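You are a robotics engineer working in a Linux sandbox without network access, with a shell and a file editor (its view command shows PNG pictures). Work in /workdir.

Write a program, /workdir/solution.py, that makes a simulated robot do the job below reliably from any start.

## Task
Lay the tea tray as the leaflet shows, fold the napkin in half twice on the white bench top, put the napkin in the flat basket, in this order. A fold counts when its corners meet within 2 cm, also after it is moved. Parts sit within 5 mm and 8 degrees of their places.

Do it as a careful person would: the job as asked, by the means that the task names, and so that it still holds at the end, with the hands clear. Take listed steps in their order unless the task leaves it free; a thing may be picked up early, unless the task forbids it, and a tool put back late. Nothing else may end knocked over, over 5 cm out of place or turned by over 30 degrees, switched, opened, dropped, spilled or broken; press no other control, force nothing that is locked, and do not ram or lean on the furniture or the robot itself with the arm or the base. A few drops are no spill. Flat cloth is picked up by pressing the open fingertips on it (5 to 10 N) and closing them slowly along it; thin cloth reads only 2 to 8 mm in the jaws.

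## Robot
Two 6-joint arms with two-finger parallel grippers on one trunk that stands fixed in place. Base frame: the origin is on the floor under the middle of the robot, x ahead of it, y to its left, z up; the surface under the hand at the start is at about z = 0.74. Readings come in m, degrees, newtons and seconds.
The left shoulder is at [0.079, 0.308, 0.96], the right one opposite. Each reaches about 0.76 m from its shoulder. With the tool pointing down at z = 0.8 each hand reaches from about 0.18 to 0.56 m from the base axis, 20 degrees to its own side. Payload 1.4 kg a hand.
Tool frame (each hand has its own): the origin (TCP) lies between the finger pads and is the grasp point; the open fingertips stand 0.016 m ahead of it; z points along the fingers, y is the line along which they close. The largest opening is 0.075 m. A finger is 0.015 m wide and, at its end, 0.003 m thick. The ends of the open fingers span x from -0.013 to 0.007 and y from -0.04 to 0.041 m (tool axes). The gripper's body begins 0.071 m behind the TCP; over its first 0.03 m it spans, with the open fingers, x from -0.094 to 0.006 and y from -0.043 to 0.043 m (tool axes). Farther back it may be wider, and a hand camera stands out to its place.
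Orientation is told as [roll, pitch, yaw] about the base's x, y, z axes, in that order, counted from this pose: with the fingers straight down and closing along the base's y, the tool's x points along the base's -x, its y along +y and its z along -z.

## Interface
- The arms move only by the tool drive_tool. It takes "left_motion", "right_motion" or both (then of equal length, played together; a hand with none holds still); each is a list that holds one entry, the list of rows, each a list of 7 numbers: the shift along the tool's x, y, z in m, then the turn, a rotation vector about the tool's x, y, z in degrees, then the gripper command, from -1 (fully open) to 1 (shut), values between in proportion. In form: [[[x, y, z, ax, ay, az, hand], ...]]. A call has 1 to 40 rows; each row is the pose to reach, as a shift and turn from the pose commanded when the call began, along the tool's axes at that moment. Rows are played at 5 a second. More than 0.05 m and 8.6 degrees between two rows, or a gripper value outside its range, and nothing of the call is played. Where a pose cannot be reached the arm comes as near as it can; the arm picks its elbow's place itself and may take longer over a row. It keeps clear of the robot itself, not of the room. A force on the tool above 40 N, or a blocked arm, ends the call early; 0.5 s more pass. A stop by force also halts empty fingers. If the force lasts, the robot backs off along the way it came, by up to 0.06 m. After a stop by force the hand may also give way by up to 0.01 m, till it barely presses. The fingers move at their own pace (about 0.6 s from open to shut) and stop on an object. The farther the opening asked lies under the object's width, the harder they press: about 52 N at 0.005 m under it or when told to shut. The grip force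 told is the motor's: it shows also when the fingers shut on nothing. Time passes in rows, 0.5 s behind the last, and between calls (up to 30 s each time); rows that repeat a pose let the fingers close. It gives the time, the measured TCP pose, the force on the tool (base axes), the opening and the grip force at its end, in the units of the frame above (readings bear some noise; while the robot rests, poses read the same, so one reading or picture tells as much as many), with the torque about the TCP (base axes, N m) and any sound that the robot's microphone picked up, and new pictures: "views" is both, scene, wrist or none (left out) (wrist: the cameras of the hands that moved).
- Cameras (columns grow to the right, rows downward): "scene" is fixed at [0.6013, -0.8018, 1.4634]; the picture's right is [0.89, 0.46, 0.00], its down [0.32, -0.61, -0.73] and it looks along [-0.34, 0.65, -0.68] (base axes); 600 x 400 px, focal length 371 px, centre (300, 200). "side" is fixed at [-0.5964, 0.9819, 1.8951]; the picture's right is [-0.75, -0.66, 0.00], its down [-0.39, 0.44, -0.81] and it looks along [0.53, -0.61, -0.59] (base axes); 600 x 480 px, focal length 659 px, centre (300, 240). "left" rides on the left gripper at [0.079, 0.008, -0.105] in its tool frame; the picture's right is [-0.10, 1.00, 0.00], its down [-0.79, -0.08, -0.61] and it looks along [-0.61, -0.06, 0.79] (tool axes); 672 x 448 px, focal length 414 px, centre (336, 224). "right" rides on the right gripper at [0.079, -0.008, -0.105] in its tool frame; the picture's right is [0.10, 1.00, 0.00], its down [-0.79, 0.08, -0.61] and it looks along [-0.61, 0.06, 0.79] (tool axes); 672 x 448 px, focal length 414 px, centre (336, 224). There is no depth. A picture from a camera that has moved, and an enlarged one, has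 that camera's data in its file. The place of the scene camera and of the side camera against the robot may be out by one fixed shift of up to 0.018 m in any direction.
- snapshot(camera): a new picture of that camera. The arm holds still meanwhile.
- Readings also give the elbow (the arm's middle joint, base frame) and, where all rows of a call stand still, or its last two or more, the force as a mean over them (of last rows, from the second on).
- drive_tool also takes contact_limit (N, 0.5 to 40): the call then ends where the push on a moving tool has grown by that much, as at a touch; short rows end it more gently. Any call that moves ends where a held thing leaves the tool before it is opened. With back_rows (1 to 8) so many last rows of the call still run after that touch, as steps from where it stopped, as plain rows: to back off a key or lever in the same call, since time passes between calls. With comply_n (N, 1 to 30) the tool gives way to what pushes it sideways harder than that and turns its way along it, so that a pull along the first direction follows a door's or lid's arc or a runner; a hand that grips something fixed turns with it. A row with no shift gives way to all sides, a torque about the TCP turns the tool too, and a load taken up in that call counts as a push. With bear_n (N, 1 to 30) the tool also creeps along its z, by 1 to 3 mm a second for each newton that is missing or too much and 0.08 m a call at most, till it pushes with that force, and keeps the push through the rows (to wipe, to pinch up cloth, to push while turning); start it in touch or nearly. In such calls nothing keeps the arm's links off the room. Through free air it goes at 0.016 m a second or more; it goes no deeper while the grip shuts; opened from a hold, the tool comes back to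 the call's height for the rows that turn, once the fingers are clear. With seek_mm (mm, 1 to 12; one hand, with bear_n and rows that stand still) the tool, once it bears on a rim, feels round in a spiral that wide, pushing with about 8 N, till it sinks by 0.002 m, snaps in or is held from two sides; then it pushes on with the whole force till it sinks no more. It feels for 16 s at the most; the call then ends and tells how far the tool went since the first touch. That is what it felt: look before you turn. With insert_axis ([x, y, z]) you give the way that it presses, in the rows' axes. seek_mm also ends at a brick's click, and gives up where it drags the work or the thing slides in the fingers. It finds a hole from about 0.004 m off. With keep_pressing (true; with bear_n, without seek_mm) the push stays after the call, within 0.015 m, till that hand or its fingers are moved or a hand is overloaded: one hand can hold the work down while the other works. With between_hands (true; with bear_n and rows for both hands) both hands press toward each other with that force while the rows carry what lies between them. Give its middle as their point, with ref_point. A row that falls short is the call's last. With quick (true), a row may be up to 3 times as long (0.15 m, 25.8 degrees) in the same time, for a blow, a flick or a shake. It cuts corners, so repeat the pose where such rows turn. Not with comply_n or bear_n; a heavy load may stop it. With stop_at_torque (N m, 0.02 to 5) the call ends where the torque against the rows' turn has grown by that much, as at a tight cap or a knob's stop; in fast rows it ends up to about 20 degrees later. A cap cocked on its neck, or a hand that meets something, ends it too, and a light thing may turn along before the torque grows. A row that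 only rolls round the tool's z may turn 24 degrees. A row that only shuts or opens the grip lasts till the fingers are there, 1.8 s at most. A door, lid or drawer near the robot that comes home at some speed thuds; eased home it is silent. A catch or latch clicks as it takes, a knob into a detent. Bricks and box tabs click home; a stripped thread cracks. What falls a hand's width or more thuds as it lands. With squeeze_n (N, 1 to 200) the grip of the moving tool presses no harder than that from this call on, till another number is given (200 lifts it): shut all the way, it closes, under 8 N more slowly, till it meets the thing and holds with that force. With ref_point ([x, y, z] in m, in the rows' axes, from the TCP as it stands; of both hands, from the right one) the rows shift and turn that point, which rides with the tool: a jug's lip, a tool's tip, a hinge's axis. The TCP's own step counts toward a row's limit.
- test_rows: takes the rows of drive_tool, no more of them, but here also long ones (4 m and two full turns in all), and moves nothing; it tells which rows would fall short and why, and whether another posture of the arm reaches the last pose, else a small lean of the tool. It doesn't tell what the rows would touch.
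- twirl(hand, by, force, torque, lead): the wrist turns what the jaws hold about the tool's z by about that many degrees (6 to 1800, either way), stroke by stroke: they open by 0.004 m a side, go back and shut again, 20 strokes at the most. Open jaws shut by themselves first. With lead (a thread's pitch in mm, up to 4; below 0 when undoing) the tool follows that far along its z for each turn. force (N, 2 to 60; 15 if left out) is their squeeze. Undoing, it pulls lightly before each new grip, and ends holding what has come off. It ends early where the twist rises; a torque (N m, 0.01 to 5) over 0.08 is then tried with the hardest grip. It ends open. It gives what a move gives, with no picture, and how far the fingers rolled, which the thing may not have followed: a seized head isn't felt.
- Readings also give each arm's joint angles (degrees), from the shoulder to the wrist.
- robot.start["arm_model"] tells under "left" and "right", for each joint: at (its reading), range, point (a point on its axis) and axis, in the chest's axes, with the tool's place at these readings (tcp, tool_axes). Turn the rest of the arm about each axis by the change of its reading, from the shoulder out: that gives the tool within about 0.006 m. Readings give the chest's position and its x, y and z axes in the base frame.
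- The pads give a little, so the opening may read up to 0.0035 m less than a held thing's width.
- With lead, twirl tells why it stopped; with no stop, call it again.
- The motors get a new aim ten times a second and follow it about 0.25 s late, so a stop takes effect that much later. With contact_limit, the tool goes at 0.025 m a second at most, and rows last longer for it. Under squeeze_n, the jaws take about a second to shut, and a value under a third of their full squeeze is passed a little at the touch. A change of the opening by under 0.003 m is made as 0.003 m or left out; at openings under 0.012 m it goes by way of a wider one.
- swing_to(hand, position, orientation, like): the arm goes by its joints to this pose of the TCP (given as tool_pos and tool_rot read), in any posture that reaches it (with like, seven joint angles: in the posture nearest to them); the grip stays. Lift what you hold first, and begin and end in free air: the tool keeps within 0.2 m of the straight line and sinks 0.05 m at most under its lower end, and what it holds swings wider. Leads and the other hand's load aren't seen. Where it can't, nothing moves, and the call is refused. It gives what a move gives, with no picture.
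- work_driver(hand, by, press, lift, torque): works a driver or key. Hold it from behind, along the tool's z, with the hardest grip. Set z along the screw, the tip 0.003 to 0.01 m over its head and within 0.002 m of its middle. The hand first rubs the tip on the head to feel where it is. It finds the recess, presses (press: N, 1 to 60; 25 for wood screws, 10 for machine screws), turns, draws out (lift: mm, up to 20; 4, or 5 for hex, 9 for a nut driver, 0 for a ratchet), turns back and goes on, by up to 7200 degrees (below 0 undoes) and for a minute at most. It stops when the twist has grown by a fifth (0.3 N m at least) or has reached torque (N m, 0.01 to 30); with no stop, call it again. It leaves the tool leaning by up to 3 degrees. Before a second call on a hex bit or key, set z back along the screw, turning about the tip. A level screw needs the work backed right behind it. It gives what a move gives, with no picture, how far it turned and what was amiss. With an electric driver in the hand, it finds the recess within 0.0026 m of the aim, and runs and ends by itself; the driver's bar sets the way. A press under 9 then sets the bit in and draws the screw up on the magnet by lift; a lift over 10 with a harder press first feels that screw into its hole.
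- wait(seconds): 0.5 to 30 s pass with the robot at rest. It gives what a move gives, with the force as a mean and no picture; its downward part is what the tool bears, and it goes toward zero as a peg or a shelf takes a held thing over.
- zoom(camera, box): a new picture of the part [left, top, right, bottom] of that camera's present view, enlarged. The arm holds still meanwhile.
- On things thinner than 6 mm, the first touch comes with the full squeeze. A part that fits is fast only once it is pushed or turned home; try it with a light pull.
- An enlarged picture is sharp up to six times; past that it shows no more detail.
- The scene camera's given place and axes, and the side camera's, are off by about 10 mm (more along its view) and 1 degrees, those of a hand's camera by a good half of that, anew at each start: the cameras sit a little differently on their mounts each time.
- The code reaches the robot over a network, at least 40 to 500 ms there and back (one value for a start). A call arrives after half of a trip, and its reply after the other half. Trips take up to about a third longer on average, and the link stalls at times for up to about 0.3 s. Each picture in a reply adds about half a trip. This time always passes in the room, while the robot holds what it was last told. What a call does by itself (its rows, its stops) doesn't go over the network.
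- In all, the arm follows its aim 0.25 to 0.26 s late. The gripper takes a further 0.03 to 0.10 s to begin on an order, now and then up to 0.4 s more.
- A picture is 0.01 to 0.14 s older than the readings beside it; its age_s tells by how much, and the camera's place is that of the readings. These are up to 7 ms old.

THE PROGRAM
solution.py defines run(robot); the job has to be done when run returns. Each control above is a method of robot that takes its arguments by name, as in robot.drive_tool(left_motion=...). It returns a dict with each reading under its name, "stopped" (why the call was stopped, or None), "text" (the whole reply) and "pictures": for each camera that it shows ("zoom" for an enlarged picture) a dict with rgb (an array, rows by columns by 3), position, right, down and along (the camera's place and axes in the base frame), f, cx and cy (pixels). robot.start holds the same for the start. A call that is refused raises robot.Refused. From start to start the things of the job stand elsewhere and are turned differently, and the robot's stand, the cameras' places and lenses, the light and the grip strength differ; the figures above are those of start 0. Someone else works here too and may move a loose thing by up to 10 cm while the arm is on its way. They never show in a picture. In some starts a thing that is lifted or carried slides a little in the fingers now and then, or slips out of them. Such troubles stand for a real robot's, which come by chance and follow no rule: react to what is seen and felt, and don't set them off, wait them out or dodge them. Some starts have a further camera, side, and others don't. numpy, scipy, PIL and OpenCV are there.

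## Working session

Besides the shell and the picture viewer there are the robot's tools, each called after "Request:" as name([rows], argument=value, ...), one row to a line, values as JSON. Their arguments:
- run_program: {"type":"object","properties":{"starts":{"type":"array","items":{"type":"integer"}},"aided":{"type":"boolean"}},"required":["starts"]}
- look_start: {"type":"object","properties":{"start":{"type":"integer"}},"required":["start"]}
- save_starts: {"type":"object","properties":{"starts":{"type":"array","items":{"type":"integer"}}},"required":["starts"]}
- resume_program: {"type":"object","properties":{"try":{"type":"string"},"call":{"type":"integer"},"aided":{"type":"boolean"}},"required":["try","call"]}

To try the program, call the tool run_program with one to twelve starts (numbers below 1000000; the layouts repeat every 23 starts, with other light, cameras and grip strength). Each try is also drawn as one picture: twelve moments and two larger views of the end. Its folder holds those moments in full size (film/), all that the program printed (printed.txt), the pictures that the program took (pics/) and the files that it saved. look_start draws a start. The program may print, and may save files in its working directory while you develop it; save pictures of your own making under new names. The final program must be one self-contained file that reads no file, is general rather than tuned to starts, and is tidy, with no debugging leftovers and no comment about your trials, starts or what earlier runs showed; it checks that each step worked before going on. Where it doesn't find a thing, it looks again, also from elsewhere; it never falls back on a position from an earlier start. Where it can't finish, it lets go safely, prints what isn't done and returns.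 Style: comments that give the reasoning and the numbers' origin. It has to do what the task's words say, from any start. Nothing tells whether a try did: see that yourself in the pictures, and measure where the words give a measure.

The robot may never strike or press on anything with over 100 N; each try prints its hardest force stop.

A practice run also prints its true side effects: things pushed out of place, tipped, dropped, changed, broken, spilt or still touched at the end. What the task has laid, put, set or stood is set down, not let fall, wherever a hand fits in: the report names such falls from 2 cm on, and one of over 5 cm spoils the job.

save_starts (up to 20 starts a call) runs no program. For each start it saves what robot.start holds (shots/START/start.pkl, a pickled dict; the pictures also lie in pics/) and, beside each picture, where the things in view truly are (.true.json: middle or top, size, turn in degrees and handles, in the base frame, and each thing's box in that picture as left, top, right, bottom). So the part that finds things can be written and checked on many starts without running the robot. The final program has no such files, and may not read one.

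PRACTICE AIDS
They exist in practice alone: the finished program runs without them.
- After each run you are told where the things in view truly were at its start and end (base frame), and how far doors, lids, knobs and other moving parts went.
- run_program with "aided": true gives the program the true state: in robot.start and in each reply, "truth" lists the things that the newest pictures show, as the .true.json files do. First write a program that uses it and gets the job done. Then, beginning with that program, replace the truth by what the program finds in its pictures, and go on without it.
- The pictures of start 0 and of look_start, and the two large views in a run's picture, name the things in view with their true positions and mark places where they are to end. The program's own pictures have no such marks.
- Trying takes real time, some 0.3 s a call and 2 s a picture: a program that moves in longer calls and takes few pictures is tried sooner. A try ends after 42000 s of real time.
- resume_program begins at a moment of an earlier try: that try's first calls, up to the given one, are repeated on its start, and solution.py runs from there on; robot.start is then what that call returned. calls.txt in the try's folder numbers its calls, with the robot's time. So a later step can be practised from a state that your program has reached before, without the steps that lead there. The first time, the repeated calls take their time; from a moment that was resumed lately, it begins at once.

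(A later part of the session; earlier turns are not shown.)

```bash
cd /workdir && cat src/00*.py src/10_geometry.py src/20_arm.py src/25_body.py
```

```text
import re
from collections import namedtuple
from contextlib import suppress
from copy import copy
from functools import cached_property, partial
from itertools import chain, islice, product

import cv2
import numpy as np
from scipy.optimize import least_squares
from scipy.spatial import cKDTree
from scipy.spatial.distance import cdist
from scipy.spatial.transform import Rotation

BENCH = 0.74
UP = np.array([0.0, 0.0, 1.0])
FINGERS_DOWN = np.diag([-1.0, 1.0, -1.0])
rad = np.radians


class Trouble(Exception):
    """A step did not work; the caller may look again and retry."""


def turn(vector):
    """Rotation matrix of a rotation vector."""
    return cv2.Rodrigues(np.asarray(vector, float))[0]


def turn_of(matrix):
    """Rotation vector of a rotation matrix."""
    return Rotation.from_matrix(matrix).as_rotvec()


def about_z(angle):
    return turn([0.0, 0.0, angle])


def hand_axes(yaw, tilt):
    """Tool axes with level jaws, the fingers leaning by tilt toward the compass direction yaw."""
    return about_z(yaw) @ turn([0.0, -tilt, 0.0]) @ FINGERS_DOWN


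def wrapped(angle):
    return (angle + np.pi) % (2 * np.pi) - np.pi


def heading(vector):
    return np.arctan2(vector[1], vector[0])


def flat(angle):
    return np.array([np.cos(angle), np.sin(angle), 0.0])


def unit(vector):
    return vector / np.linalg.norm(vector, axis=-1, keepdims=True)


def at_height(point, z):
    return np.array([point[0], point[1], z])


def apart(a, b):
    """Distance of two points as seen from above."""
    return float(np.hypot(a[0] - b[0], a[1] - b[1]))


def squared_up(matrix):
    u, _, v = np.linalg.svd(matrix)
    return u @ v


# ---------------------------------------------------------------- the arms

JOINTS = [0, 1, 3, 4, 5, 6]  # the third of the seven readings is not a joint
FULL_GAP = 0.075
FINGERTIP = 0.016  # ahead of the TCP
# Nominal place and rotation vector of each hand camera in its tool frame.
MOUNTS = {'left': ([0.0792, 0.0079, -0.1054], [-0.4969, -0.5473, 1.6017]),
          'right': ([0.0794, -0.0078, -0.1045], [-0.5336, -0.4839, 1.4153])}
# How far each joint trails its command when it slides (friction over stiffness).
FRICTION = rad([0.24, 0.65, 0.55, 0.42, 0.40, 0.40])
# The joints' stiffness in N m per radian, from how far the arm gives under a known push.
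STIFFNESS = np.array([80.0, 80.0, 80.0, 10.0, 10.0, 10.0])
# How far each joint gives beyond its reading, per metre of lever to the hand's weight.
GIVE = np.array([0.0, 0.02, 0.0, 0.18, 0.2, 0.0])
# The elbow is straight at 14 degrees. Near that the arm can no longer correct its reach, and
# the joints' friction reads as a force large enough to stop it; so it stays well bent if it can.
LEAST_ELBOW, EASY_ELBOW = rad(22), rad(44)


class Arm:
    """Kinematics, calibration and state of one arm.

    Joint angles are always the motors' readings. Poses are true ones: the
    wrist sits some degrees off its readings and the whole arm a few
    centimetres off its place, which `offset` and `shift` make good.
    """

    def __init__(self, start, side):
        model, chest = start['arm_model'][side], np.array(start['chest position'])
        self.side, self.sign = side, 1 if side == 'left' else -1
        self.model_at = rad(model['at'])[JOINTS]
        self.low, self.high = rad(model['range'])[JOINTS].T + rad([[2.5], [-2.5]])
        self.low[2] = LEAST_ELBOW
        self.points = np.array(model['point'])[JOINTS] + chest
        self.axes = unit(np.array(model['axis'])[JOINTS])
        self.tcp = np.array(model['tcp']) + chest
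        self.tool_axes = squared_up(np.array(model['tool_axes']).T)
        self.offset, self.shift = np.zeros(6), np.zeros(3)
        self.mount, self.mount_axes = np.array(MOUNTS[side][0]), turn(MOUNTS[side][1])
        self.q = self.model_at.copy()
        self.read(start)
        self.jaws = self.gap            # the opening last asked for
        self.goal = self.q.copy()       # where the joints were last meant to go
        self.drag = np.zeros(6)         # the command's lead over that, against friction
        self.sag = np.zeros(6)          # and against load, learnt from the readings
        self.aim = self.chain(self.q)[:2]
        self.load = self.held = None    # the part in the fingers, and its pose in the tool frame
        self.way_back = None          # the move that would return it
        self.white = np.full(3, 150, np.float32)  # the bench as this hand's camera last saw it

    def chain(self, q):
        """Tool place and axes, and each joint's point and axis, of the ideal arm."""
        axes, place = np.eye(3), np.zeros(3)
        points, directions = np.empty((6, 3)), np.empty((6, 3))
        for i in range(6):
            point = self.points[i]
            points[i], directions[i] = axes @ point + place, axes @ self.axes[i]
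            step = turn(self.axes[i] * (q[i] - self.model_at[i]))
            place, axes = place + axes @ (point - step @ point), axes @ step
        return axes @ self.tcp + place, axes @ self.tool_axes, points, directions

    def unchain(self, place, axes, seed, low, high):
        """Joint angles of the ideal arm for a pose, and how far they miss it."""
        q, miss = np.clip(seed, low, high), np.inf
        for _ in range(40):
            p, r, points, directions = self.chain(q)
            error = np.r_[place - p, 0.2 * turn_of(axes @ r.T)]
            before, miss = miss, np.linalg.norm(error)
            if miss < 3e-5 or abs(before - miss) < 2e-3 * miss:
                break
            jacobian = np.vstack([np.cross(directions, p - points).T, 0.2 * directions.T])
            step = np.linalg.solve(jacobian.T @ jacobian + 1e-5 * np.eye(6), jacobian.T @ error)
            q = np.clip(q + step * min(1.0, 0.5 / (abs(step).max() + 1e-9)), low, high)
        return q, miss

    def joints_read_at(self, place, axes):
        """Joint readings behind a pose reading, which is finer than they are."""
        return self.unchain(place, axes, self.q, self.low - 0.08, self.high + 0.08)[0]

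    def read(self, reply):
        self.q = rad(reply[self.side + '_joint angles'])[JOINTS]
        axes = Rotation.from_euler('xyz', reply[self.side + '_tool_rot'], degrees=True).as_matrix()
        self.q = self.joints_read_at(np.array(reply[self.side + '_tool_pos']), axes @ FINGERS_DOWN)
        self.gap = reply[self.side + '_finger_gap']
        self.force = np.array(reply[self.side + '_force'])

    def give(self, q):
        place, axes, points, directions = self.chain(q)
        lever = place - 0.1 * axes[:, 2] - points
        return GIVE * (directions[:, 1] * lever[:, 0] - directions[:, 0] * lever[:, 1])

    def true_chain(self, q):
        place, axes, points, _ = self.chain(q + self.offset + self.give(q + self.offset))
        return place + self.shift, axes, points + self.shift

    def pose(self, q=None):
        return self.true_chain(self.q if q is None else q)[:2]

    def bearing(self, place):
        """Compass direction and distance of a place from the shoulder's upright axis."""
        way = place - self.shift - self.points[0]
        return heading(way), np.hypot(way[0], way[1])

    def solve(self, place, axes, seed=None):
        """Joint readings that put the tool truly at this pose, or None."""
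        if seed is None:
            azimuth = self.bearing(place)[0]
            twist = wrapped(heading(axes[:, 1]) - np.pi / 2 - azimuth)
            seed = np.array([-self.sign * azimuth, 0.6, 1.4, 0.9, np.pi / 2, self.sign * twist])
        q, miss = self.unchain(place - self.shift, axes, seed + self.offset,
                               self.low + self.offset, self.high + self.offset)
        return q - self.offset - self.give(q - self.give(q)) if miss < 3e-4 else None

    def tips(self):
        place, axes = self.pose()
        return place + FINGERTIP * axes[:, 2]

    def lead_per_newton(self, q):
        """The command's lead that presses the fingertips straight down.

        A command that merely lies below the bench would also tip the hand, for the joints give unequally.
        """
        place, axes, points, directions = self.chain(q + self.offset)
        return -np.cross(directions, place + FINGERTIP * axes[:, 2] - points)[:, 2] / STIFFNESS

    def rows(self, track, gaps, pushes):
        """drive_tool rows for a track of joint angles, led ahead by friction, sag and the push."""
        place, axes = self.aim
        rows = []
        for q, gap, push in zip(track, gaps, pushes):
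            self.drag = np.clip(self.drag + 6 * (q - self.goal), -FRICTION, FRICTION)
            self.goal = q
            lead = self.drag + self.sag + push * self.lead_per_newton(q)
            self.aim = self.chain(np.clip(q + lead, self.low - 0.035, self.high + 0.035))[:2]
            rows.append([*(axes.T @ (self.aim[0] - place)), *np.degrees(turn_of(axes.T @ self.aim[1])),
                         np.clip(1 - 2 * gap / FULL_GAP, -1, 1)])
        self.jaws = gaps[-1]
        return [[[float(value) for value in row] for row in rows]]

    def learn_miss(self):
        """Lead the next command by what the last one missed; a joint that must turn back crosses its friction."""
        miss = self.goal - self.q
        back = (miss * self.drag < 0) & (abs(miss) > rad(0.12))
        self.drag[back] = 0.5 * FRICTION[back] * np.sign(miss[back])
        self.sag = np.clip(self.sag + 0.9 * miss, -rad(4), rad(4))


class Body:
    """Moves the arms and takes their pictures."""

    def __init__(self, robot):
        self.robot = robot
        self.left, self.right = self.arms = Arm(robot.start, 'left'), Arm(robot.start, 'right')

    def other(self, arm):
        return self.right if arm is self.left else self.left

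    def take(self, reply):
        for arm in self.arms:
            arm.read(reply)
        return reply

    def play(self, tracks, gaps=None, pushes=None, cloth=False, **options):
        """Play joint tracks ({arm: rows}) of equal length; gaps and pushes give each arm's opening and downward push.

        Limp cloth can set off the robot's slip stop while it is still held, so with `cloth` the move goes on after that.
        """
        count, first = len(next(iter(tracks.values()))), 0
        plans = {arm: (track, np.broadcast_to((gaps or {}).get(arm, arm.jaws), count),
                       np.broadcast_to((pushes or {}).get(arm, 0.0), count)) for arm, track in tracks.items()}
        while first < count:
            motions = {arm.side + '_motion': arm.rows(*(column[first:first + 40] for column in plan))
                       for arm, plan in plans.items()}
            reply = self.take(self.robot.drive_tool(**motions, **options))
            slip = cloth and re.search(r'row (\d+).*left the tool', reply['stopped'] or '')
            first += int(slip[1]) if slip else 40
            if slip:
                for arm in tracks:
                    arm.goal, arm.aim = arm.q.copy(), arm.chain(arm.q)[:2]
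                first = min(first, count - 1)
            elif reply['stopped'] or 'out of reach' in reply['text']:
                for arm in tracks:
                    self.lose_aim(arm)
                return False
        return True

    @staticmethod
    def lose_aim(arm):
        """After a stop the robot's command lies about where the arm is."""
        arm.goal, arm.drag, arm.sag = arm.q.copy(), np.zeros(6), np.zeros(6)
        arm.aim = arm.chain(arm.q)[:2]

    def renew_aim(self, arm):
        """In free air, command the present pose outright, so that the command is known again."""
        place, axes = arm.chain(arm.q)[:2]
        angles = Rotation.from_matrix(axes @ FINGERS_DOWN).as_euler('xyz', degrees=True)
        self.lose_aim(arm)
        try:
            self.take(self.robot.swing_to(hand=arm.side, position=place.tolist(), orientation=angles.tolist(),
                                          like=np.insert(np.degrees(arm.q), 2, 0.0).tolist()))
        except self.robot.Refused:
            pass

    def settle(self, arms, within=0.001, tries=4):
        """Nudge the command till the readings are at the goal."""
        for _ in range(tries):
            off = [arm for arm in arms if np.linalg.norm(arm.pose()[0] - arm.pose(arm.goal)[0]) > within]
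            if not off:
                break
            for arm in off:
                arm.learn_miss()
            self.play({arm: [arm.goal] for arm in off})

    def look(self, arm):
        picture = self.robot.snapshot(camera=arm.side)['pictures'][arm.side]
        return View(picture, arm)


def filled(corners, step):
    """Joint postures with more put between them, so that no joint turns by over `step` at once."""
    return [corners[0]] + [q for a, b in zip(corners, corners[1:])
                           for q in np.linspace(a, b, 2 + int(abs(b - a).max() / step))[1:]]


def paced(arm, corners, step, sweep=rad(6.5)):
    """Rows through joint postures, at most `step` metres and `sweep` apart, easing in and out."""
    fine = np.array(filled(corners, 0.1))
    poses = [arm.pose(q) for q in fine]
    lengths = [max(np.linalg.norm(b[0] - a[0]) / step, np.linalg.norm(turn_of(b[1] @ a[1].T)) / sweep, 1e-6)
               for a, b in zip(poses, poses[1:])]
    along = np.r_[0, np.cumsum(lengths)]
    count = int(np.ceil(along[-1] + 1))
    speeds = np.minimum(1, 0.5 * np.minimum(np.arange(1, count + 1), np.arange(count, 0, -1)))
    marks = np.cumsum(speeds) / speeds.sum() * along[-1]
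    return np.array([np.interp(marks, along, column) for column in fine.T]).T


def straight(arm, start, place, axes, spacing=0.015):
    """Postures along a straight line from posture `start` to a pose, or None."""
    p, r = arm.pose(start)
    swing = turn_of(axes @ r.T)
    count = int(max(np.linalg.norm(place - p) / spacing, np.linalg.norm(swing) / 0.12)) + 1
    track = [start]
    for t in np.arange(1, count + 1) / count:
        track.append(arm.solve(p + t * (place - p), turn(t * swing) @ r, track[-1]))
        if track[-1] is None:
            return None
    return track

cat: 'src/00*.py': No such file or directory
```

```bash
cd /workdir && cat src/30_view.py src/50_room.py src/80_napkin.py
```

```text
# ---------------------------------------------------------------- pictures

class View:
    """A hand camera's picture; its pose follows the arm's calibration."""

    def __init__(self, picture, arm):
        self.rgb = np.asarray(picture['rgb'])[..., :3]
        self.f, self.centre = picture['f'], np.array([picture['cx'], picture['cy']])
        self.size = np.array(self.rgb.shape[1::-1])
        self.place = np.array(picture['position'], float)
        self.axes = squared_up(np.array([picture['right'], picture['down'], picture['along']]).T)
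        self.arm, self.tints = arm, {}
        tool = self.axes @ turn(MOUNTS[arm.side][1]).T
        self.q, self.gap = arm.joints_read_at(self.place - tool @ MOUNTS[arm.side][0], tool), arm.gap
        self.recalibrate()

    def recalibrate(self):
        place, axes = self.arm.pose(self.q)
        self.place, self.axes = place + axes @ self.arm.mount, axes @ self.arm.mount_axes

    def moved(self, place, axes):
        """The same picture, taken for one from another camera pose."""
        other = copy(self)
        other.place, other.axes, other.colour = place, axes, self.colour
        return other

    def without(self, parts):
        """The same picture with these parts, and 6 pixels round them, counted as hidden."""
        other = self.moved(self.place, self.axes)
        other.clear = self.clear.copy()
        for part in parts:
            other.clear[cv2.dilate(part.mask(self), np.ones((13, 13))) > 0] = 0
        return other

    def changed(self, change):
        return self.moved(self.place + change[:3], turn(change[3:]) @ self.axes)

    def pixels(self, points):
        local = (np.asarray(points) - self.place) @ self.axes
        return self.centre + self.f * local[..., :2] / np.maximum(local[..., 2:], 1e-3)

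    def edge(self, points, ways, outward):
        """Pixels of points on edges that run along `ways`, and the edges' outward normals in the picture."""
        pixels = self.pixels(points)
        normals = unit(self.pixels(points + 1e-4 * ways) - pixels + 1e-12)[:, ::-1] * [1, -1]
        return pixels, normals * np.sign(((self.pixels(points + 1e-4 * outward) - pixels) * normals).sum(axis=1))[:, None]

    def rays(self, pixels):
        local = (np.asarray(pixels, float) - self.centre) / self.f
        return np.concatenate([local, np.ones_like(local[..., :1])], axis=-1) @ self.axes.T

    def on_level(self, pixels, z):
        rays = self.rays(pixels)
        return self.place + rays * (z - self.place[2]) / np.minimum(rays[..., 2:], -1e-3)

    def inside(self, pixels, margin=2):
        return ((pixels > margin) & (pixels < self.size - margin)).all(axis=-1)

    @cached_property
    def clear(self):
        """1 where the picture shows the room, 0 where the camera's own gripper is in the way."""
        mask = np.ones(self.rgb.shape[:2], np.uint8)
        outlines = finger_pixels(self, self.arm.mount, self.arm.mount_axes, FINGER_SHADOW)
        for outline in outlines:
            cv2.fillPoly(mask, [np.round(outline).astype(np.int32)], 0)
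        mask[int(outlines[:, 0, 1].min()) - 45:] = 0
        return cv2.erode(mask, np.ones((5, 5), np.uint8)).astype(np.float32)

    def shows(self, pixels, margin=2):
        return self.inside(pixels, margin) & (sample(self.clear, pixels) > 0.99)

    @cached_property
    def colour(self):
        """The picture with its cast and exposure taken out: the white bench is about (1, 1, 1)."""
        rgb = self.rgb.astype(np.float32) + 2
        pixels = grid_over([2, 2], self.size, 4)
        spots = self.on_level(pixels, BENCH)
        on_bench = (spots[..., 0] > 0.2) & (spots[..., 0] < 0.85) & (abs(spots[..., 1]) < 0.75) & self.shows(pixels)
        some = sample(rgb, pixels)[on_bench]
        grey = some[(some.min(axis=1) > 0.8 * some.max(axis=1)) & (some[:, 1] > 0.45 * self.arm.white[1])]
        if len(grey) > 500:
            self.arm.white = np.median(grey[grey[:, 1] >= np.percentile(grey[:, 1], 50)], axis=0)
        return rgb / self.arm.white

    def from_above(self, image, grid, z):
        """An image of this view, redrawn on a grid of places (..., 2) at height z; 0 where unseen."""
        pixels = self.pixels(np.concatenate([grid, np.full(grid.shape[:-1] + (1,), z)], axis=-1))
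        return sample(image * self.clear, pixels) * self.inside(pixels)


def grid_over(low, high, step):
    return np.stack(np.meshgrid(np.arange(low[0], high[0], step), np.arange(low[1], high[1], step),
                                indexing='ij'), axis=-1)


def ramp(values, zero, one):
    return np.clip((values - zero) / (one - zero), 0, 1).astype(np.float32)


def sample(image, pixels):
    """Image values at sub-pixel places; the last axis is the colour, if there is one."""
    where = np.asarray(pixels, np.float32).reshape(-1, pixels.shape[-2], 2) - 0.5
    values = cv2.remap(image, where, None, cv2.INTER_LINEAR, borderMode=cv2.BORDER_REPLICATE)
    return values.reshape(pixels.shape[:-1] + image.shape[2:])


def peak_of(curves):
    """Sub-sample place and height of each row's highest point."""
    rows = np.arange(len(curves))
    best = curves[:, 1:-1].argmax(axis=1) + 1
    a, b, c = curves[rows, best - 1], curves[rows, best], curves[rows, best + 1]
    return best + np.clip(0.5 * (a - c) / np.minimum(a - 2 * b + c, -1e-9), -0.5, 0.5), b


def across(pixels, normals, reach):
    """Half-pixel steps along the normals, and the places that they lead to."""
    steps = np.arange(-reach, reach + 0.25, 0.5)
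    return steps, pixels[:, None] + normals[:, None] * steps[:, None]


# ---------------------------------------------------------------- keeping clear

def finger_balls():
    """Balls (x, y, z, radius) that fill one finger, in the tool frame with y from its inner face."""
    balls = []
    for z in (0.014, 0.008, 0.001, -0.008, -0.019, -0.032, -0.047, -0.062):
        radius = np.interp(z, [-0.07, -0.051, -0.013, 0.016], [0.026, 0.021, 0.007, 0.003]) / 2
        far = np.interp(z, [-0.065, -0.033, 0.001, 0.016], [-0.09, -0.048, -0.018, -0.0054])
        count = int((0.006 - far) / max(2.5 * radius, 0.008)) + 1
        balls += [(x, radius, z, radius) for x in np.linspace(far + radius, 0.006 - radius, count)]
    return np.array(balls)


FINGER_BALLS = finger_balls()
OPEN_FINGERS = np.vstack([(FINGER_BALLS + [0, FULL_GAP / 2, 0, 0]) * [1, side, 1, 1] for side in (1, -1)])
# The gripper's body, the wrist behind it (0.044 off the TCP) and the camera's rod, with some room to spare.
HAND_BALLS = np.array([(x, y, -0.09, 0.022) for x in (-0.076, -0.044, -0.012) for y in (-0.028, 0, 0.028)]
                      + [(-0.044, 0, z, 0.04) for z in (-0.125, -0.16, -0.2)]
                      + [(x, 0, -0.116, 0.012) for x in (0.005, 0.025, 0.045, 0.065)])
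# The slab that carries the shoulders, as the robot's own reach test bounds it.
SLAB_FRONT, SLAB_TOP, SLAB_HALF = 0.15, 0.85, 0.52
# From the camera toward the middle of what the fingers leave free of its picture (tool axes).
SIGHT_LINE = np.array([-0.454, 0.0, 0.891])
RISES = (0, 0.008, 0.016, 0.028, 0.042, 0.06, 0.085, 0.12, 0.16)


def arm_balls(arm, q, gap):
    """Balls that fill the arm from its elbow on: (centres, radii), the fingers' first."""
    place, axes, joints = arm.true_chain(q)
    finger = FINGER_BALLS + [0, gap / 2, 0, 0]
    camera = np.r_[arm.mount - 0.009 * arm.mount_axes[:, 2], 0.017]
    hand = np.vstack([finger, finger * [1, -1, 1, 1], HAND_BALLS, camera])
    motor = joints[5] + 0.065 * unit(np.cross(np.cross(axes[:, 2], joints[4] - joints[5]), axes[:, 2])) + 0.03 * -axes[:, 2]
    links = np.vstack([motor, np.linspace(joints[3], joints[2], 6), np.linspace(joints[2], joints[1], 6)[1:4]])
    return np.vstack([place + hand[:, :3] @ axes.T, links]), np.r_[hand[:, 3], np.full(len(links), 0.045)]


def rim_points(landmark, half, top):
    """Points along the top of a landmark's rectangular rim."""
    t = np.linspace(-1, 1, 60)
    square = np.vstack([np.c_[t, 0 * t + side][:, ::way] for side in (-1, 1) for way in (-1, 1)])
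    return np.c_[landmark.place[:2] + square * half @ landmark.axes[:2, :2].T, np.full(len(square), top)]


class Room:
    """What is known to stand on the bench, and the ways round it."""

    def __init__(self, body):
        self.body, self.parts = body, []
        self.tray = self.basket = None
        self.leaflet = Leaflet([0.63, 0.0, BENCH], 0.0, 1.0)
        self.unknown = 0.08        # up to this height anything may stand, till the parts are found
        self.label_known = False   # whether the tin's turn has been read off an edge of its label

    def others(self, part):
        return [other for other in self.parts if other is not part]

    def note_label(self, tin, view, others=()):
        self.label_known |= read_label(tin, view, others, guess=not self.label_known)

    def gauge(self, arm, near=(), alone=False):
        """A function that tells the least distance of the arm (posture, opening) from everything.

        The parts in `near` are being worked on and may come 8 mm closer. `alone` leaves the other arm out.
        """
        things = [part.at(part.kind.shape.skin) for part in self.parts if part not in near and part is not arm.load]
        things += [rim_points(thing, half, top) for thing, half, top
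                   in ((self.tray, TRAY_HALF, TRAY_RIM), (self.basket, BASKET_HALF, BASKET_RIM)) if thing]
        trees = [(cKDTree(np.vstack(points)), allowance) for points, allowance
                 in ((things, 0.0), ([part.at(part.kind.shape.skin) for part in near], 0.008)) if points]
        other = self.body.other(arm)
        other_centres, other_radii = arm_balls(other, other.goal, other.jaws)
        fingers, ground = 2 * len(FINGER_BALLS), BENCH + self.unknown
        load = arm.load and arm.held[0] + arm.load.kind.shape.skin[::3] @ arm.held[1].T

        def clearance(q, gap):
            centres, radii = arm_balls(arm, q, gap)
            distances = [] if alone else [(cdist(centres, other_centres) - radii[:, None] - other_radii).min() - 0.01]
            centres, radii = centres[:-3], radii[:-3]
            distances += [(centres[fingers:, 2] - radii[fingers:]).min() - ground, centres[:, 2].min() - ground + 0.012]
            if load is not None:
                place, axes = arm.pose(q)
                centres, radii = np.vstack([centres, place + load @ axes.T]), np.r_[radii, np.zeros(len(load))]
            for gaps in (from_trunk(centres), self.leaflet.distance(centres),
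                         *(tree.query(centres, distance_upper_bound=0.1)[0] + more for tree, more in trees)):
                distances.append((gaps - radii).min())
            # The robot refuses to bring the camera or the open fingers near its trunk, and goes by its readings in that.
            place, axes = arm.chain(q)[:2]
            guarded = np.vstack([OPEN_FINGERS, np.r_[MOUNTS[arm.side][0], 0.006]])
            return min(*distances, (from_trunk(place + guarded[:, :3] @ axes.T) - guarded[:, 3]).min() - 0.02)
        return clearance

    def route(self, arm, goal, gap, near=()):
        """Postures from where the arm is to `goal` that keep clear, or None.

        A part may slip from the fingers, so it stays upright and as low as it can: each 25 mm
        above its lower end counts as much as going the way once more.
        """
        clearance = self.gauge(arm, near)
        ends = [(arm.pose(q)[0], clearance(q, gap) - 0.002) for q in (arm.goal, goal)]

        def clear(q):
            # 15 mm all round, or what the two ends leave while the hand is near them.
            return q is not None and clearance(q, gap) > min(
                0.015, *(space + 0.1 * apart(arm.pose(q)[0], end) for end, space in ends))
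        best, least = None, np.inf
        for bow in (0, 0.04, -0.04, 0.08, -0.08, 0.13, -0.13, 0.2, -0.2):
            stations = sweep(arm, arm.goal, goal, bow)
            places = np.array([place for place, _, _ in stations])
            steps = np.linalg.norm(np.gradient(places, axis=0), axis=1) + 1e-3
            rises, cost = [], steps.sum()
            for step, (place, axes, seed) in zip(steps, stations):
                if cost < least:
                    rises.append(next((rise for rise in RISES if clear(drawn_in(arm, place + rise * UP, axes, seed))), np.inf))
                    cost += step * rises[-1] / (0.025 if arm.load else 0.2)
            if cost < least:
                track = over_rises(arm, stations, rises, goal)
                if track and all(map(clear, track)):
                    best, least = track, cost
        return best

    def follow(self, arm, track, step=0.04, gap=None, **options):
        """Move through postures in free air."""
        if not self.body.play({arm: paced(arm, track, step)}, None if gap is None else {arm: gap}, **options):
            self.body.renew_aim(arm)
            raise Trouble(f'the {arm.side} arm was stopped on its way')

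    def go(self, arm, goal, gap=FULL_GAP, near=()):
        """Take the empty hand to a posture; False if there is no clear way."""
        track = self.route(arm, goal, max(gap, arm.jaws), near)
        if track:
            self.follow(arm, track, gap=gap)
        return bool(track)

    def park(self, arm):
        """Take the hand up and out to its own side."""
        goal = arm.solve(np.array([0.22, 0.55 * arm.sign, 1.02]), hand_axes(0.9 * arm.sign, 0.3))
        if abs(goal - arm.goal).max() > 0.2 and not self.go(arm, goal):
            raise Trouble(f'no way to take the {arm.side} arm aside')

    def peer(self, arm, spot, yaw, tilt, distance):
        """A picture of a spot, from as near to this direction (degrees) and distance as can be, or None."""
        clearance = self.gauge(arm)
        options = product((0, 15, -15, 35, -35), (0, 8, -8, 16, 26, 36), (1, 0.88, 1.12, 0.76, 1.3))
        for swing, lean, share in sorted(options, key=lambda o: abs(o[0]) / 2 + abs(o[1]) + 60 * abs(o[2] - 1)):
            axes = hand_axes(rad(yaw + swing), rad(tilt + lean))
            goal = arm.solve(spot - axes @ (share * distance * SIGHT_LINE + arm.mount), axes)
            try:
                if goal is not None and goal[2] > EASY_ELBOW and clearance(goal, FULL_GAP) > 0.02 and self.go(arm, goal):
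                    return self.body.look(arm)
            except Trouble:
                break
        return None


def from_trunk(points):
    """Distance of points from the slab and the two shoulder posts on it."""
    x, y, z = points.T
    beyond = np.maximum(np.c_[x - SLAB_FRONT, abs(y) - SLAB_HALF, z - SLAB_TOP], 0)
    return np.minimum(np.linalg.norm(beyond, axis=1), np.maximum(np.hypot(x - 0.06, abs(y) - 0.3) - 0.06, z - 1.02))


def drawn_in(arm, place, axes, seed):
    """The posture for a pose; where reach runs out, the hand draws back toward the shoulder. None if that fails."""
    there = arm.pose(seed)
    if np.allclose(there[0], place, atol=1e-4) and np.allclose(there[1], axes, atol=1e-3):
        return seed
    back = -flat(arm.bearing(place)[0])
    postures = (arm.solve(place + by * back, axes, seed) for by in (0, 0.008, 0.02, 0.04, 0.07, 0.11))
    return next((q for q in postures if q is not None and q[2] > min(seed[2], EASY_ELBOW) - 0.03), None)


def lifted(arm, q, z):
    """Postures that raise the TCP to a height, as far as it will go."""
    (place, axes), track = arm.pose(q), [q]
    for height in np.linspace(place[2], z, int((z - place[2]) / 0.015) + 2)[1:] if z > place[2] + 0.002 else ():
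        higher = drawn_in(arm, at_height(place, height), axes, track[-1])
        track += [] if higher is None else [higher]
    return track


def sweep(arm, start, end, bow):
    """Stations (place, axes, posture near it) on the joints' way, bowed aside in a half ellipse that deep."""
    p, far = arm.pose(start)[0], arm.pose(end)[0]
    aside = flat(heading(far - p) + np.pi / 2)
    count = int(max((np.linalg.norm(far - p) + 2 * abs(bow)) / 0.02, abs(end - start).max() / 0.12)) + 3
    stations = []
    for angle in np.linspace(0, np.pi, count):
        q = start + (end - start) * (angle / np.pi + (1 - np.cos(angle)) / 2) / 2
        place, axes = arm.pose(q)
        if arm.load:
            place, axes = at_height(place, min(p[2], far[2])), turn(np.cross(axes @ arm.held[1][:, 2], UP)) @ axes
        stations.append((place + bow * np.sin(angle) * aside, axes, q))
    return stations


def over_rises(arm, stations, rises, goal):
    """A track, in steps of 0.06 rad at most, that passes each station and its neighbours that high up, or None."""
    index = np.arange(len(rises))
    heights = np.array([place[2] for place, _, _ in stations]) + rises
    heights[[0, -1]] = np.maximum(heights[[0, -1]], [arm.pose(q)[0][2] for q in (arm.goal, goal)])
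    if arm.load or max(rises) > 0:
        heights = (heights - 0.025 * np.maximum(abs(index - index[:, None]) - 1, 0)).max(axis=1)
    corners = [drawn_in(arm, at_height(place, z), axes, seed) for (place, axes, seed), z in zip(stations, heights)]
    if any(q is None for q in corners):
        return None
    return filled(lifted(arm, arm.goal, heights[0]) + corners[1:-1] + lifted(arm, goal, heights[-1])[::-1], 0.06)


# ---------------------------------------------------------------- the napkin

NAPKIN = Kind('napkin', None, [((0.14, 0.8), (-0.1, 0.035))], None)
NAPKIN_SIDE = 0.304
LAYER = 0.002
CLOTH_STEP = 0.002
CLOTH_GRID = grid_over([0.13, -0.62], [0.76, 0.42], CLOTH_STEP)


class Cloth:
    """The napkin's outline as seen from above, pieced together from pictures."""

    def __init__(self, room, views, level=BENCH + LAYER):
        views = [view.without(room.parts) for view in views]
        red = sum(view.from_above(tint_of(view, NAPKIN), CLOTH_GRID, level) for view in views)
        shown = sum(view.from_above(view.clear, CLOTH_GRID, level) for view in views)
        # The tray's wood is reddish too.
        off_tray = (abs(room.tray.local(np.insert(CLOTH_GRID, 2, BENCH, axis=-1))[..., :2]) > TRAY_HALF + 0.008).any(axis=-1)
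        self.seen, red = shown > 0.9, red * off_tray / np.maximum(shown, 0.9)
        # Closing by 14 mm takes out the white stripes.
        self.mask = cv2.morphologyEx((red > 0.5).astype(np.uint8), cv2.MORPH_CLOSE, np.ones((7, 7)))
        contour = max(cv2.findContours(self.mask, cv2.RETR_EXTERNAL, cv2.CHAIN_APPROX_NONE)[0], key=len, default=())
        if len(contour) < 60:
            raise Trouble('the napkin is not to be seen')
        columns, rows = contour[:, 0].T
        self.outline = np.insert(CLOTH_GRID[rows, columns], 2, BENCH, axis=1)
        self.sure = cv2.erode(self.seen.astype(np.uint8), np.ones((9, 9)))[rows, columns] > 0
        (x, y), _, degrees = cv2.minAreaRect(self.outline[:, :2].astype(np.float32))
        self.middle, self.axes = np.array([x, y, BENCH]), about_z(rad((degrees + 45) % 90 - 45))
        self.size = np.ptp(self.outline @ self.axes, axis=0)[:2]

    def farthest(self, direction):
        return self.outline[(self.outline @ direction).argmax()]

    def hem(self, point, outward):
        """Where the line through a point leaves the outline in this direction."""
        near = self.outline[abs((self.outline - point) @ np.cross(UP, outward)) < 0.007]
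        reach = (near - point) @ outward
        return point + np.median(reach[reach > reach.max() - 0.008]) * outward

    def middle_of_side(self, outward):
        """The point of a side that lies halfway between the two hems that meet it."""
        along = np.cross(UP, outward)
        ends = [self.hem(self.farthest(outward + way) - 0.018 * outward, way) for way in (along, -along)]
        return self.hem((ends[0] + ends[1]) / 2, outward)


def find_napkin(room, spot, level=BENCH + LAYER):
    """Look at the napkin, which lay about this spot, till all of its outline has been seen."""
    views = []
    for swing in (35, -20, 60, 0, -50, 30):
        arm = min(room.body.arms, key=lambda arm: arm.bearing(spot)[1])
        views += islice(looks_at(room, spot, [swing * -arm.sign], 0, 0.38), 1)
        with suppress(Trouble):
            cloth = Cloth(room, views, level) if views else None
            if cloth and cloth.sure.mean() > 0.97:
                return cloth
            spot = cloth.outline[~cloth.sure].mean(axis=0) if cloth else spot
    raise Trouble('the napkin is not to be seen whole')


class Pinch(namedtuple('Pinch', 'arm tips yaw side tilt roll')):
    """A hand at the cloth's hem, known by the middle of its fingertips.

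    The cloth lies to the left (side 1) or right (-1) of the hand's yaw; `roll` lowers the outer finger.
    """

    @property
    def inward(self):
        return flat(self.yaw + self.side * np.pi / 2)

    def shifted(self, by):
        return self._replace(tips=self.tips + by)

    def posture(self, seed=None):
        axes = turn(self.roll * np.cross(self.inward, UP)) @ hand_axes(self.yaw, self.tilt)
        return self.arm.solve(self.tips - FINGERTIP * axes[:, 2], axes, seed)


def pinch_at(arm, tips, inward, roll):
    side = min((1, -1), key=lambda side: abs(wrapped(heading(inward) - side * np.pi / 2 - arm.bearing(tips)[0])))
    return Pinch(arm, tips, heading(inward) - side * np.pi / 2, side, 0.0, roll)


def leaned(room, pinches, rolls=None, gap=0.0):
    """These pinches with the leans, nearest to their own, at which they are in easy reach and keep clear."""
    choices = []
    for pinch in pinches:
        clearance, found = room.gauge(pinch.arm, alone=True), []
        for tilt, roll in product(rad(np.arange(0, 41, 8)), [pinch.roll] if rolls is None else rolls):
            option = pinch._replace(tilt=tilt, roll=roll)
            q = option.posture()
            if q is not None and q[2] > EASY_ELBOW and clearance(q, gap) > 0.003:
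                cost = np.hypot(tilt - pinch.tilt, roll - pinch.roll) + 0.5 * np.hypot(tilt, roll - 0.15)
                found.append((cost + 4 * max(0, abs(q[5]) - 1.85), option, arm_balls(pinch.arm, q, gap)))
        choices.append(found)
    best, least = None, np.inf
    for pair in sorted(product(*choices), key=lambda pair: sum(choice[0] for choice in pair)):
        costs, options, balls = zip(*pair)
        if sum(costs) > least:
            break
        space = between(*balls) if len(balls) > 1 else 1.0
        if space > 0.012 and sum(costs) + 25 * max(0, 0.04 - space) < least:
            best, least = options, sum(costs) + 25 * max(0, 0.04 - space)
    if not best:
        raise Trouble('the hands do not reach the napkin there')
    return best


def between(one, other):
    """The least distance between two sets of balls."""
    return (cdist(one[0], other[0]) - one[1][:, None] - other[1]).min()


def move_pinches(room, stages, step=0.015, gaps=None, count=None, **options):
    """Move the hands together through stages, each a pinch for every hand; the first is where they are."""
    tracks = {pinch.arm: [pinch.arm.goal] for pinch in stages[0]}
    for before, after in zip(stages, stages[1:]):
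        rows = count or 1 + int(max(max(np.linalg.norm(b.tips - a.tips) / step,
                                        np.linalg.norm([b.yaw - a.yaw, b.tilt - a.tilt, b.roll - a.roll]) / rad(5))
                                    for a, b in zip(before, after)))
        for (a, b), t in product(zip(before, after), np.arange(1, rows + 1) / rows):
            pinch = Pinch(a.arm, *(x + t * (y - x) for x, y in zip(a[1:], b[1:])))
            tracks[a.arm].append(pinch.posture(tracks[a.arm][-1]))
            if tracks[a.arm][-1] is None:
                raise Trouble(f'the {a.arm.side} arm does not reach that far')
    return room.body.play({arm: track[1:] for arm, track in tracks.items()}, gaps, **options)


AIR_ROLLS = rad([-16, -6, 4, 14, 24])


def drape(room, pinches, marks):
    """Stages that take the line between the fingertips through marks: (its middle, its turn from now)."""
    middle = np.mean([pinch.tips for pinch in pinches], axis=0)
    stages, last = [tuple(pinches)], (middle, 0.0)
    for mark in marks:
        count = 1 + int(max(np.linalg.norm(mark[0] - last[0]) / 0.1, abs(mark[1] - last[1]) / 0.5))
        for t in np.arange(1, count + 1) / count:
            place, angle = (x + t * (y - x) for x, y in zip(last, mark))
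            stages.append(leaned(room, [now._replace(tips=place + about_z(angle) @ (first.tips - middle), yaw=first.yaw + angle)
                                        for first, now in zip(pinches, stages[-1])], AIR_ROLLS))
        last = mark
    return stages
```

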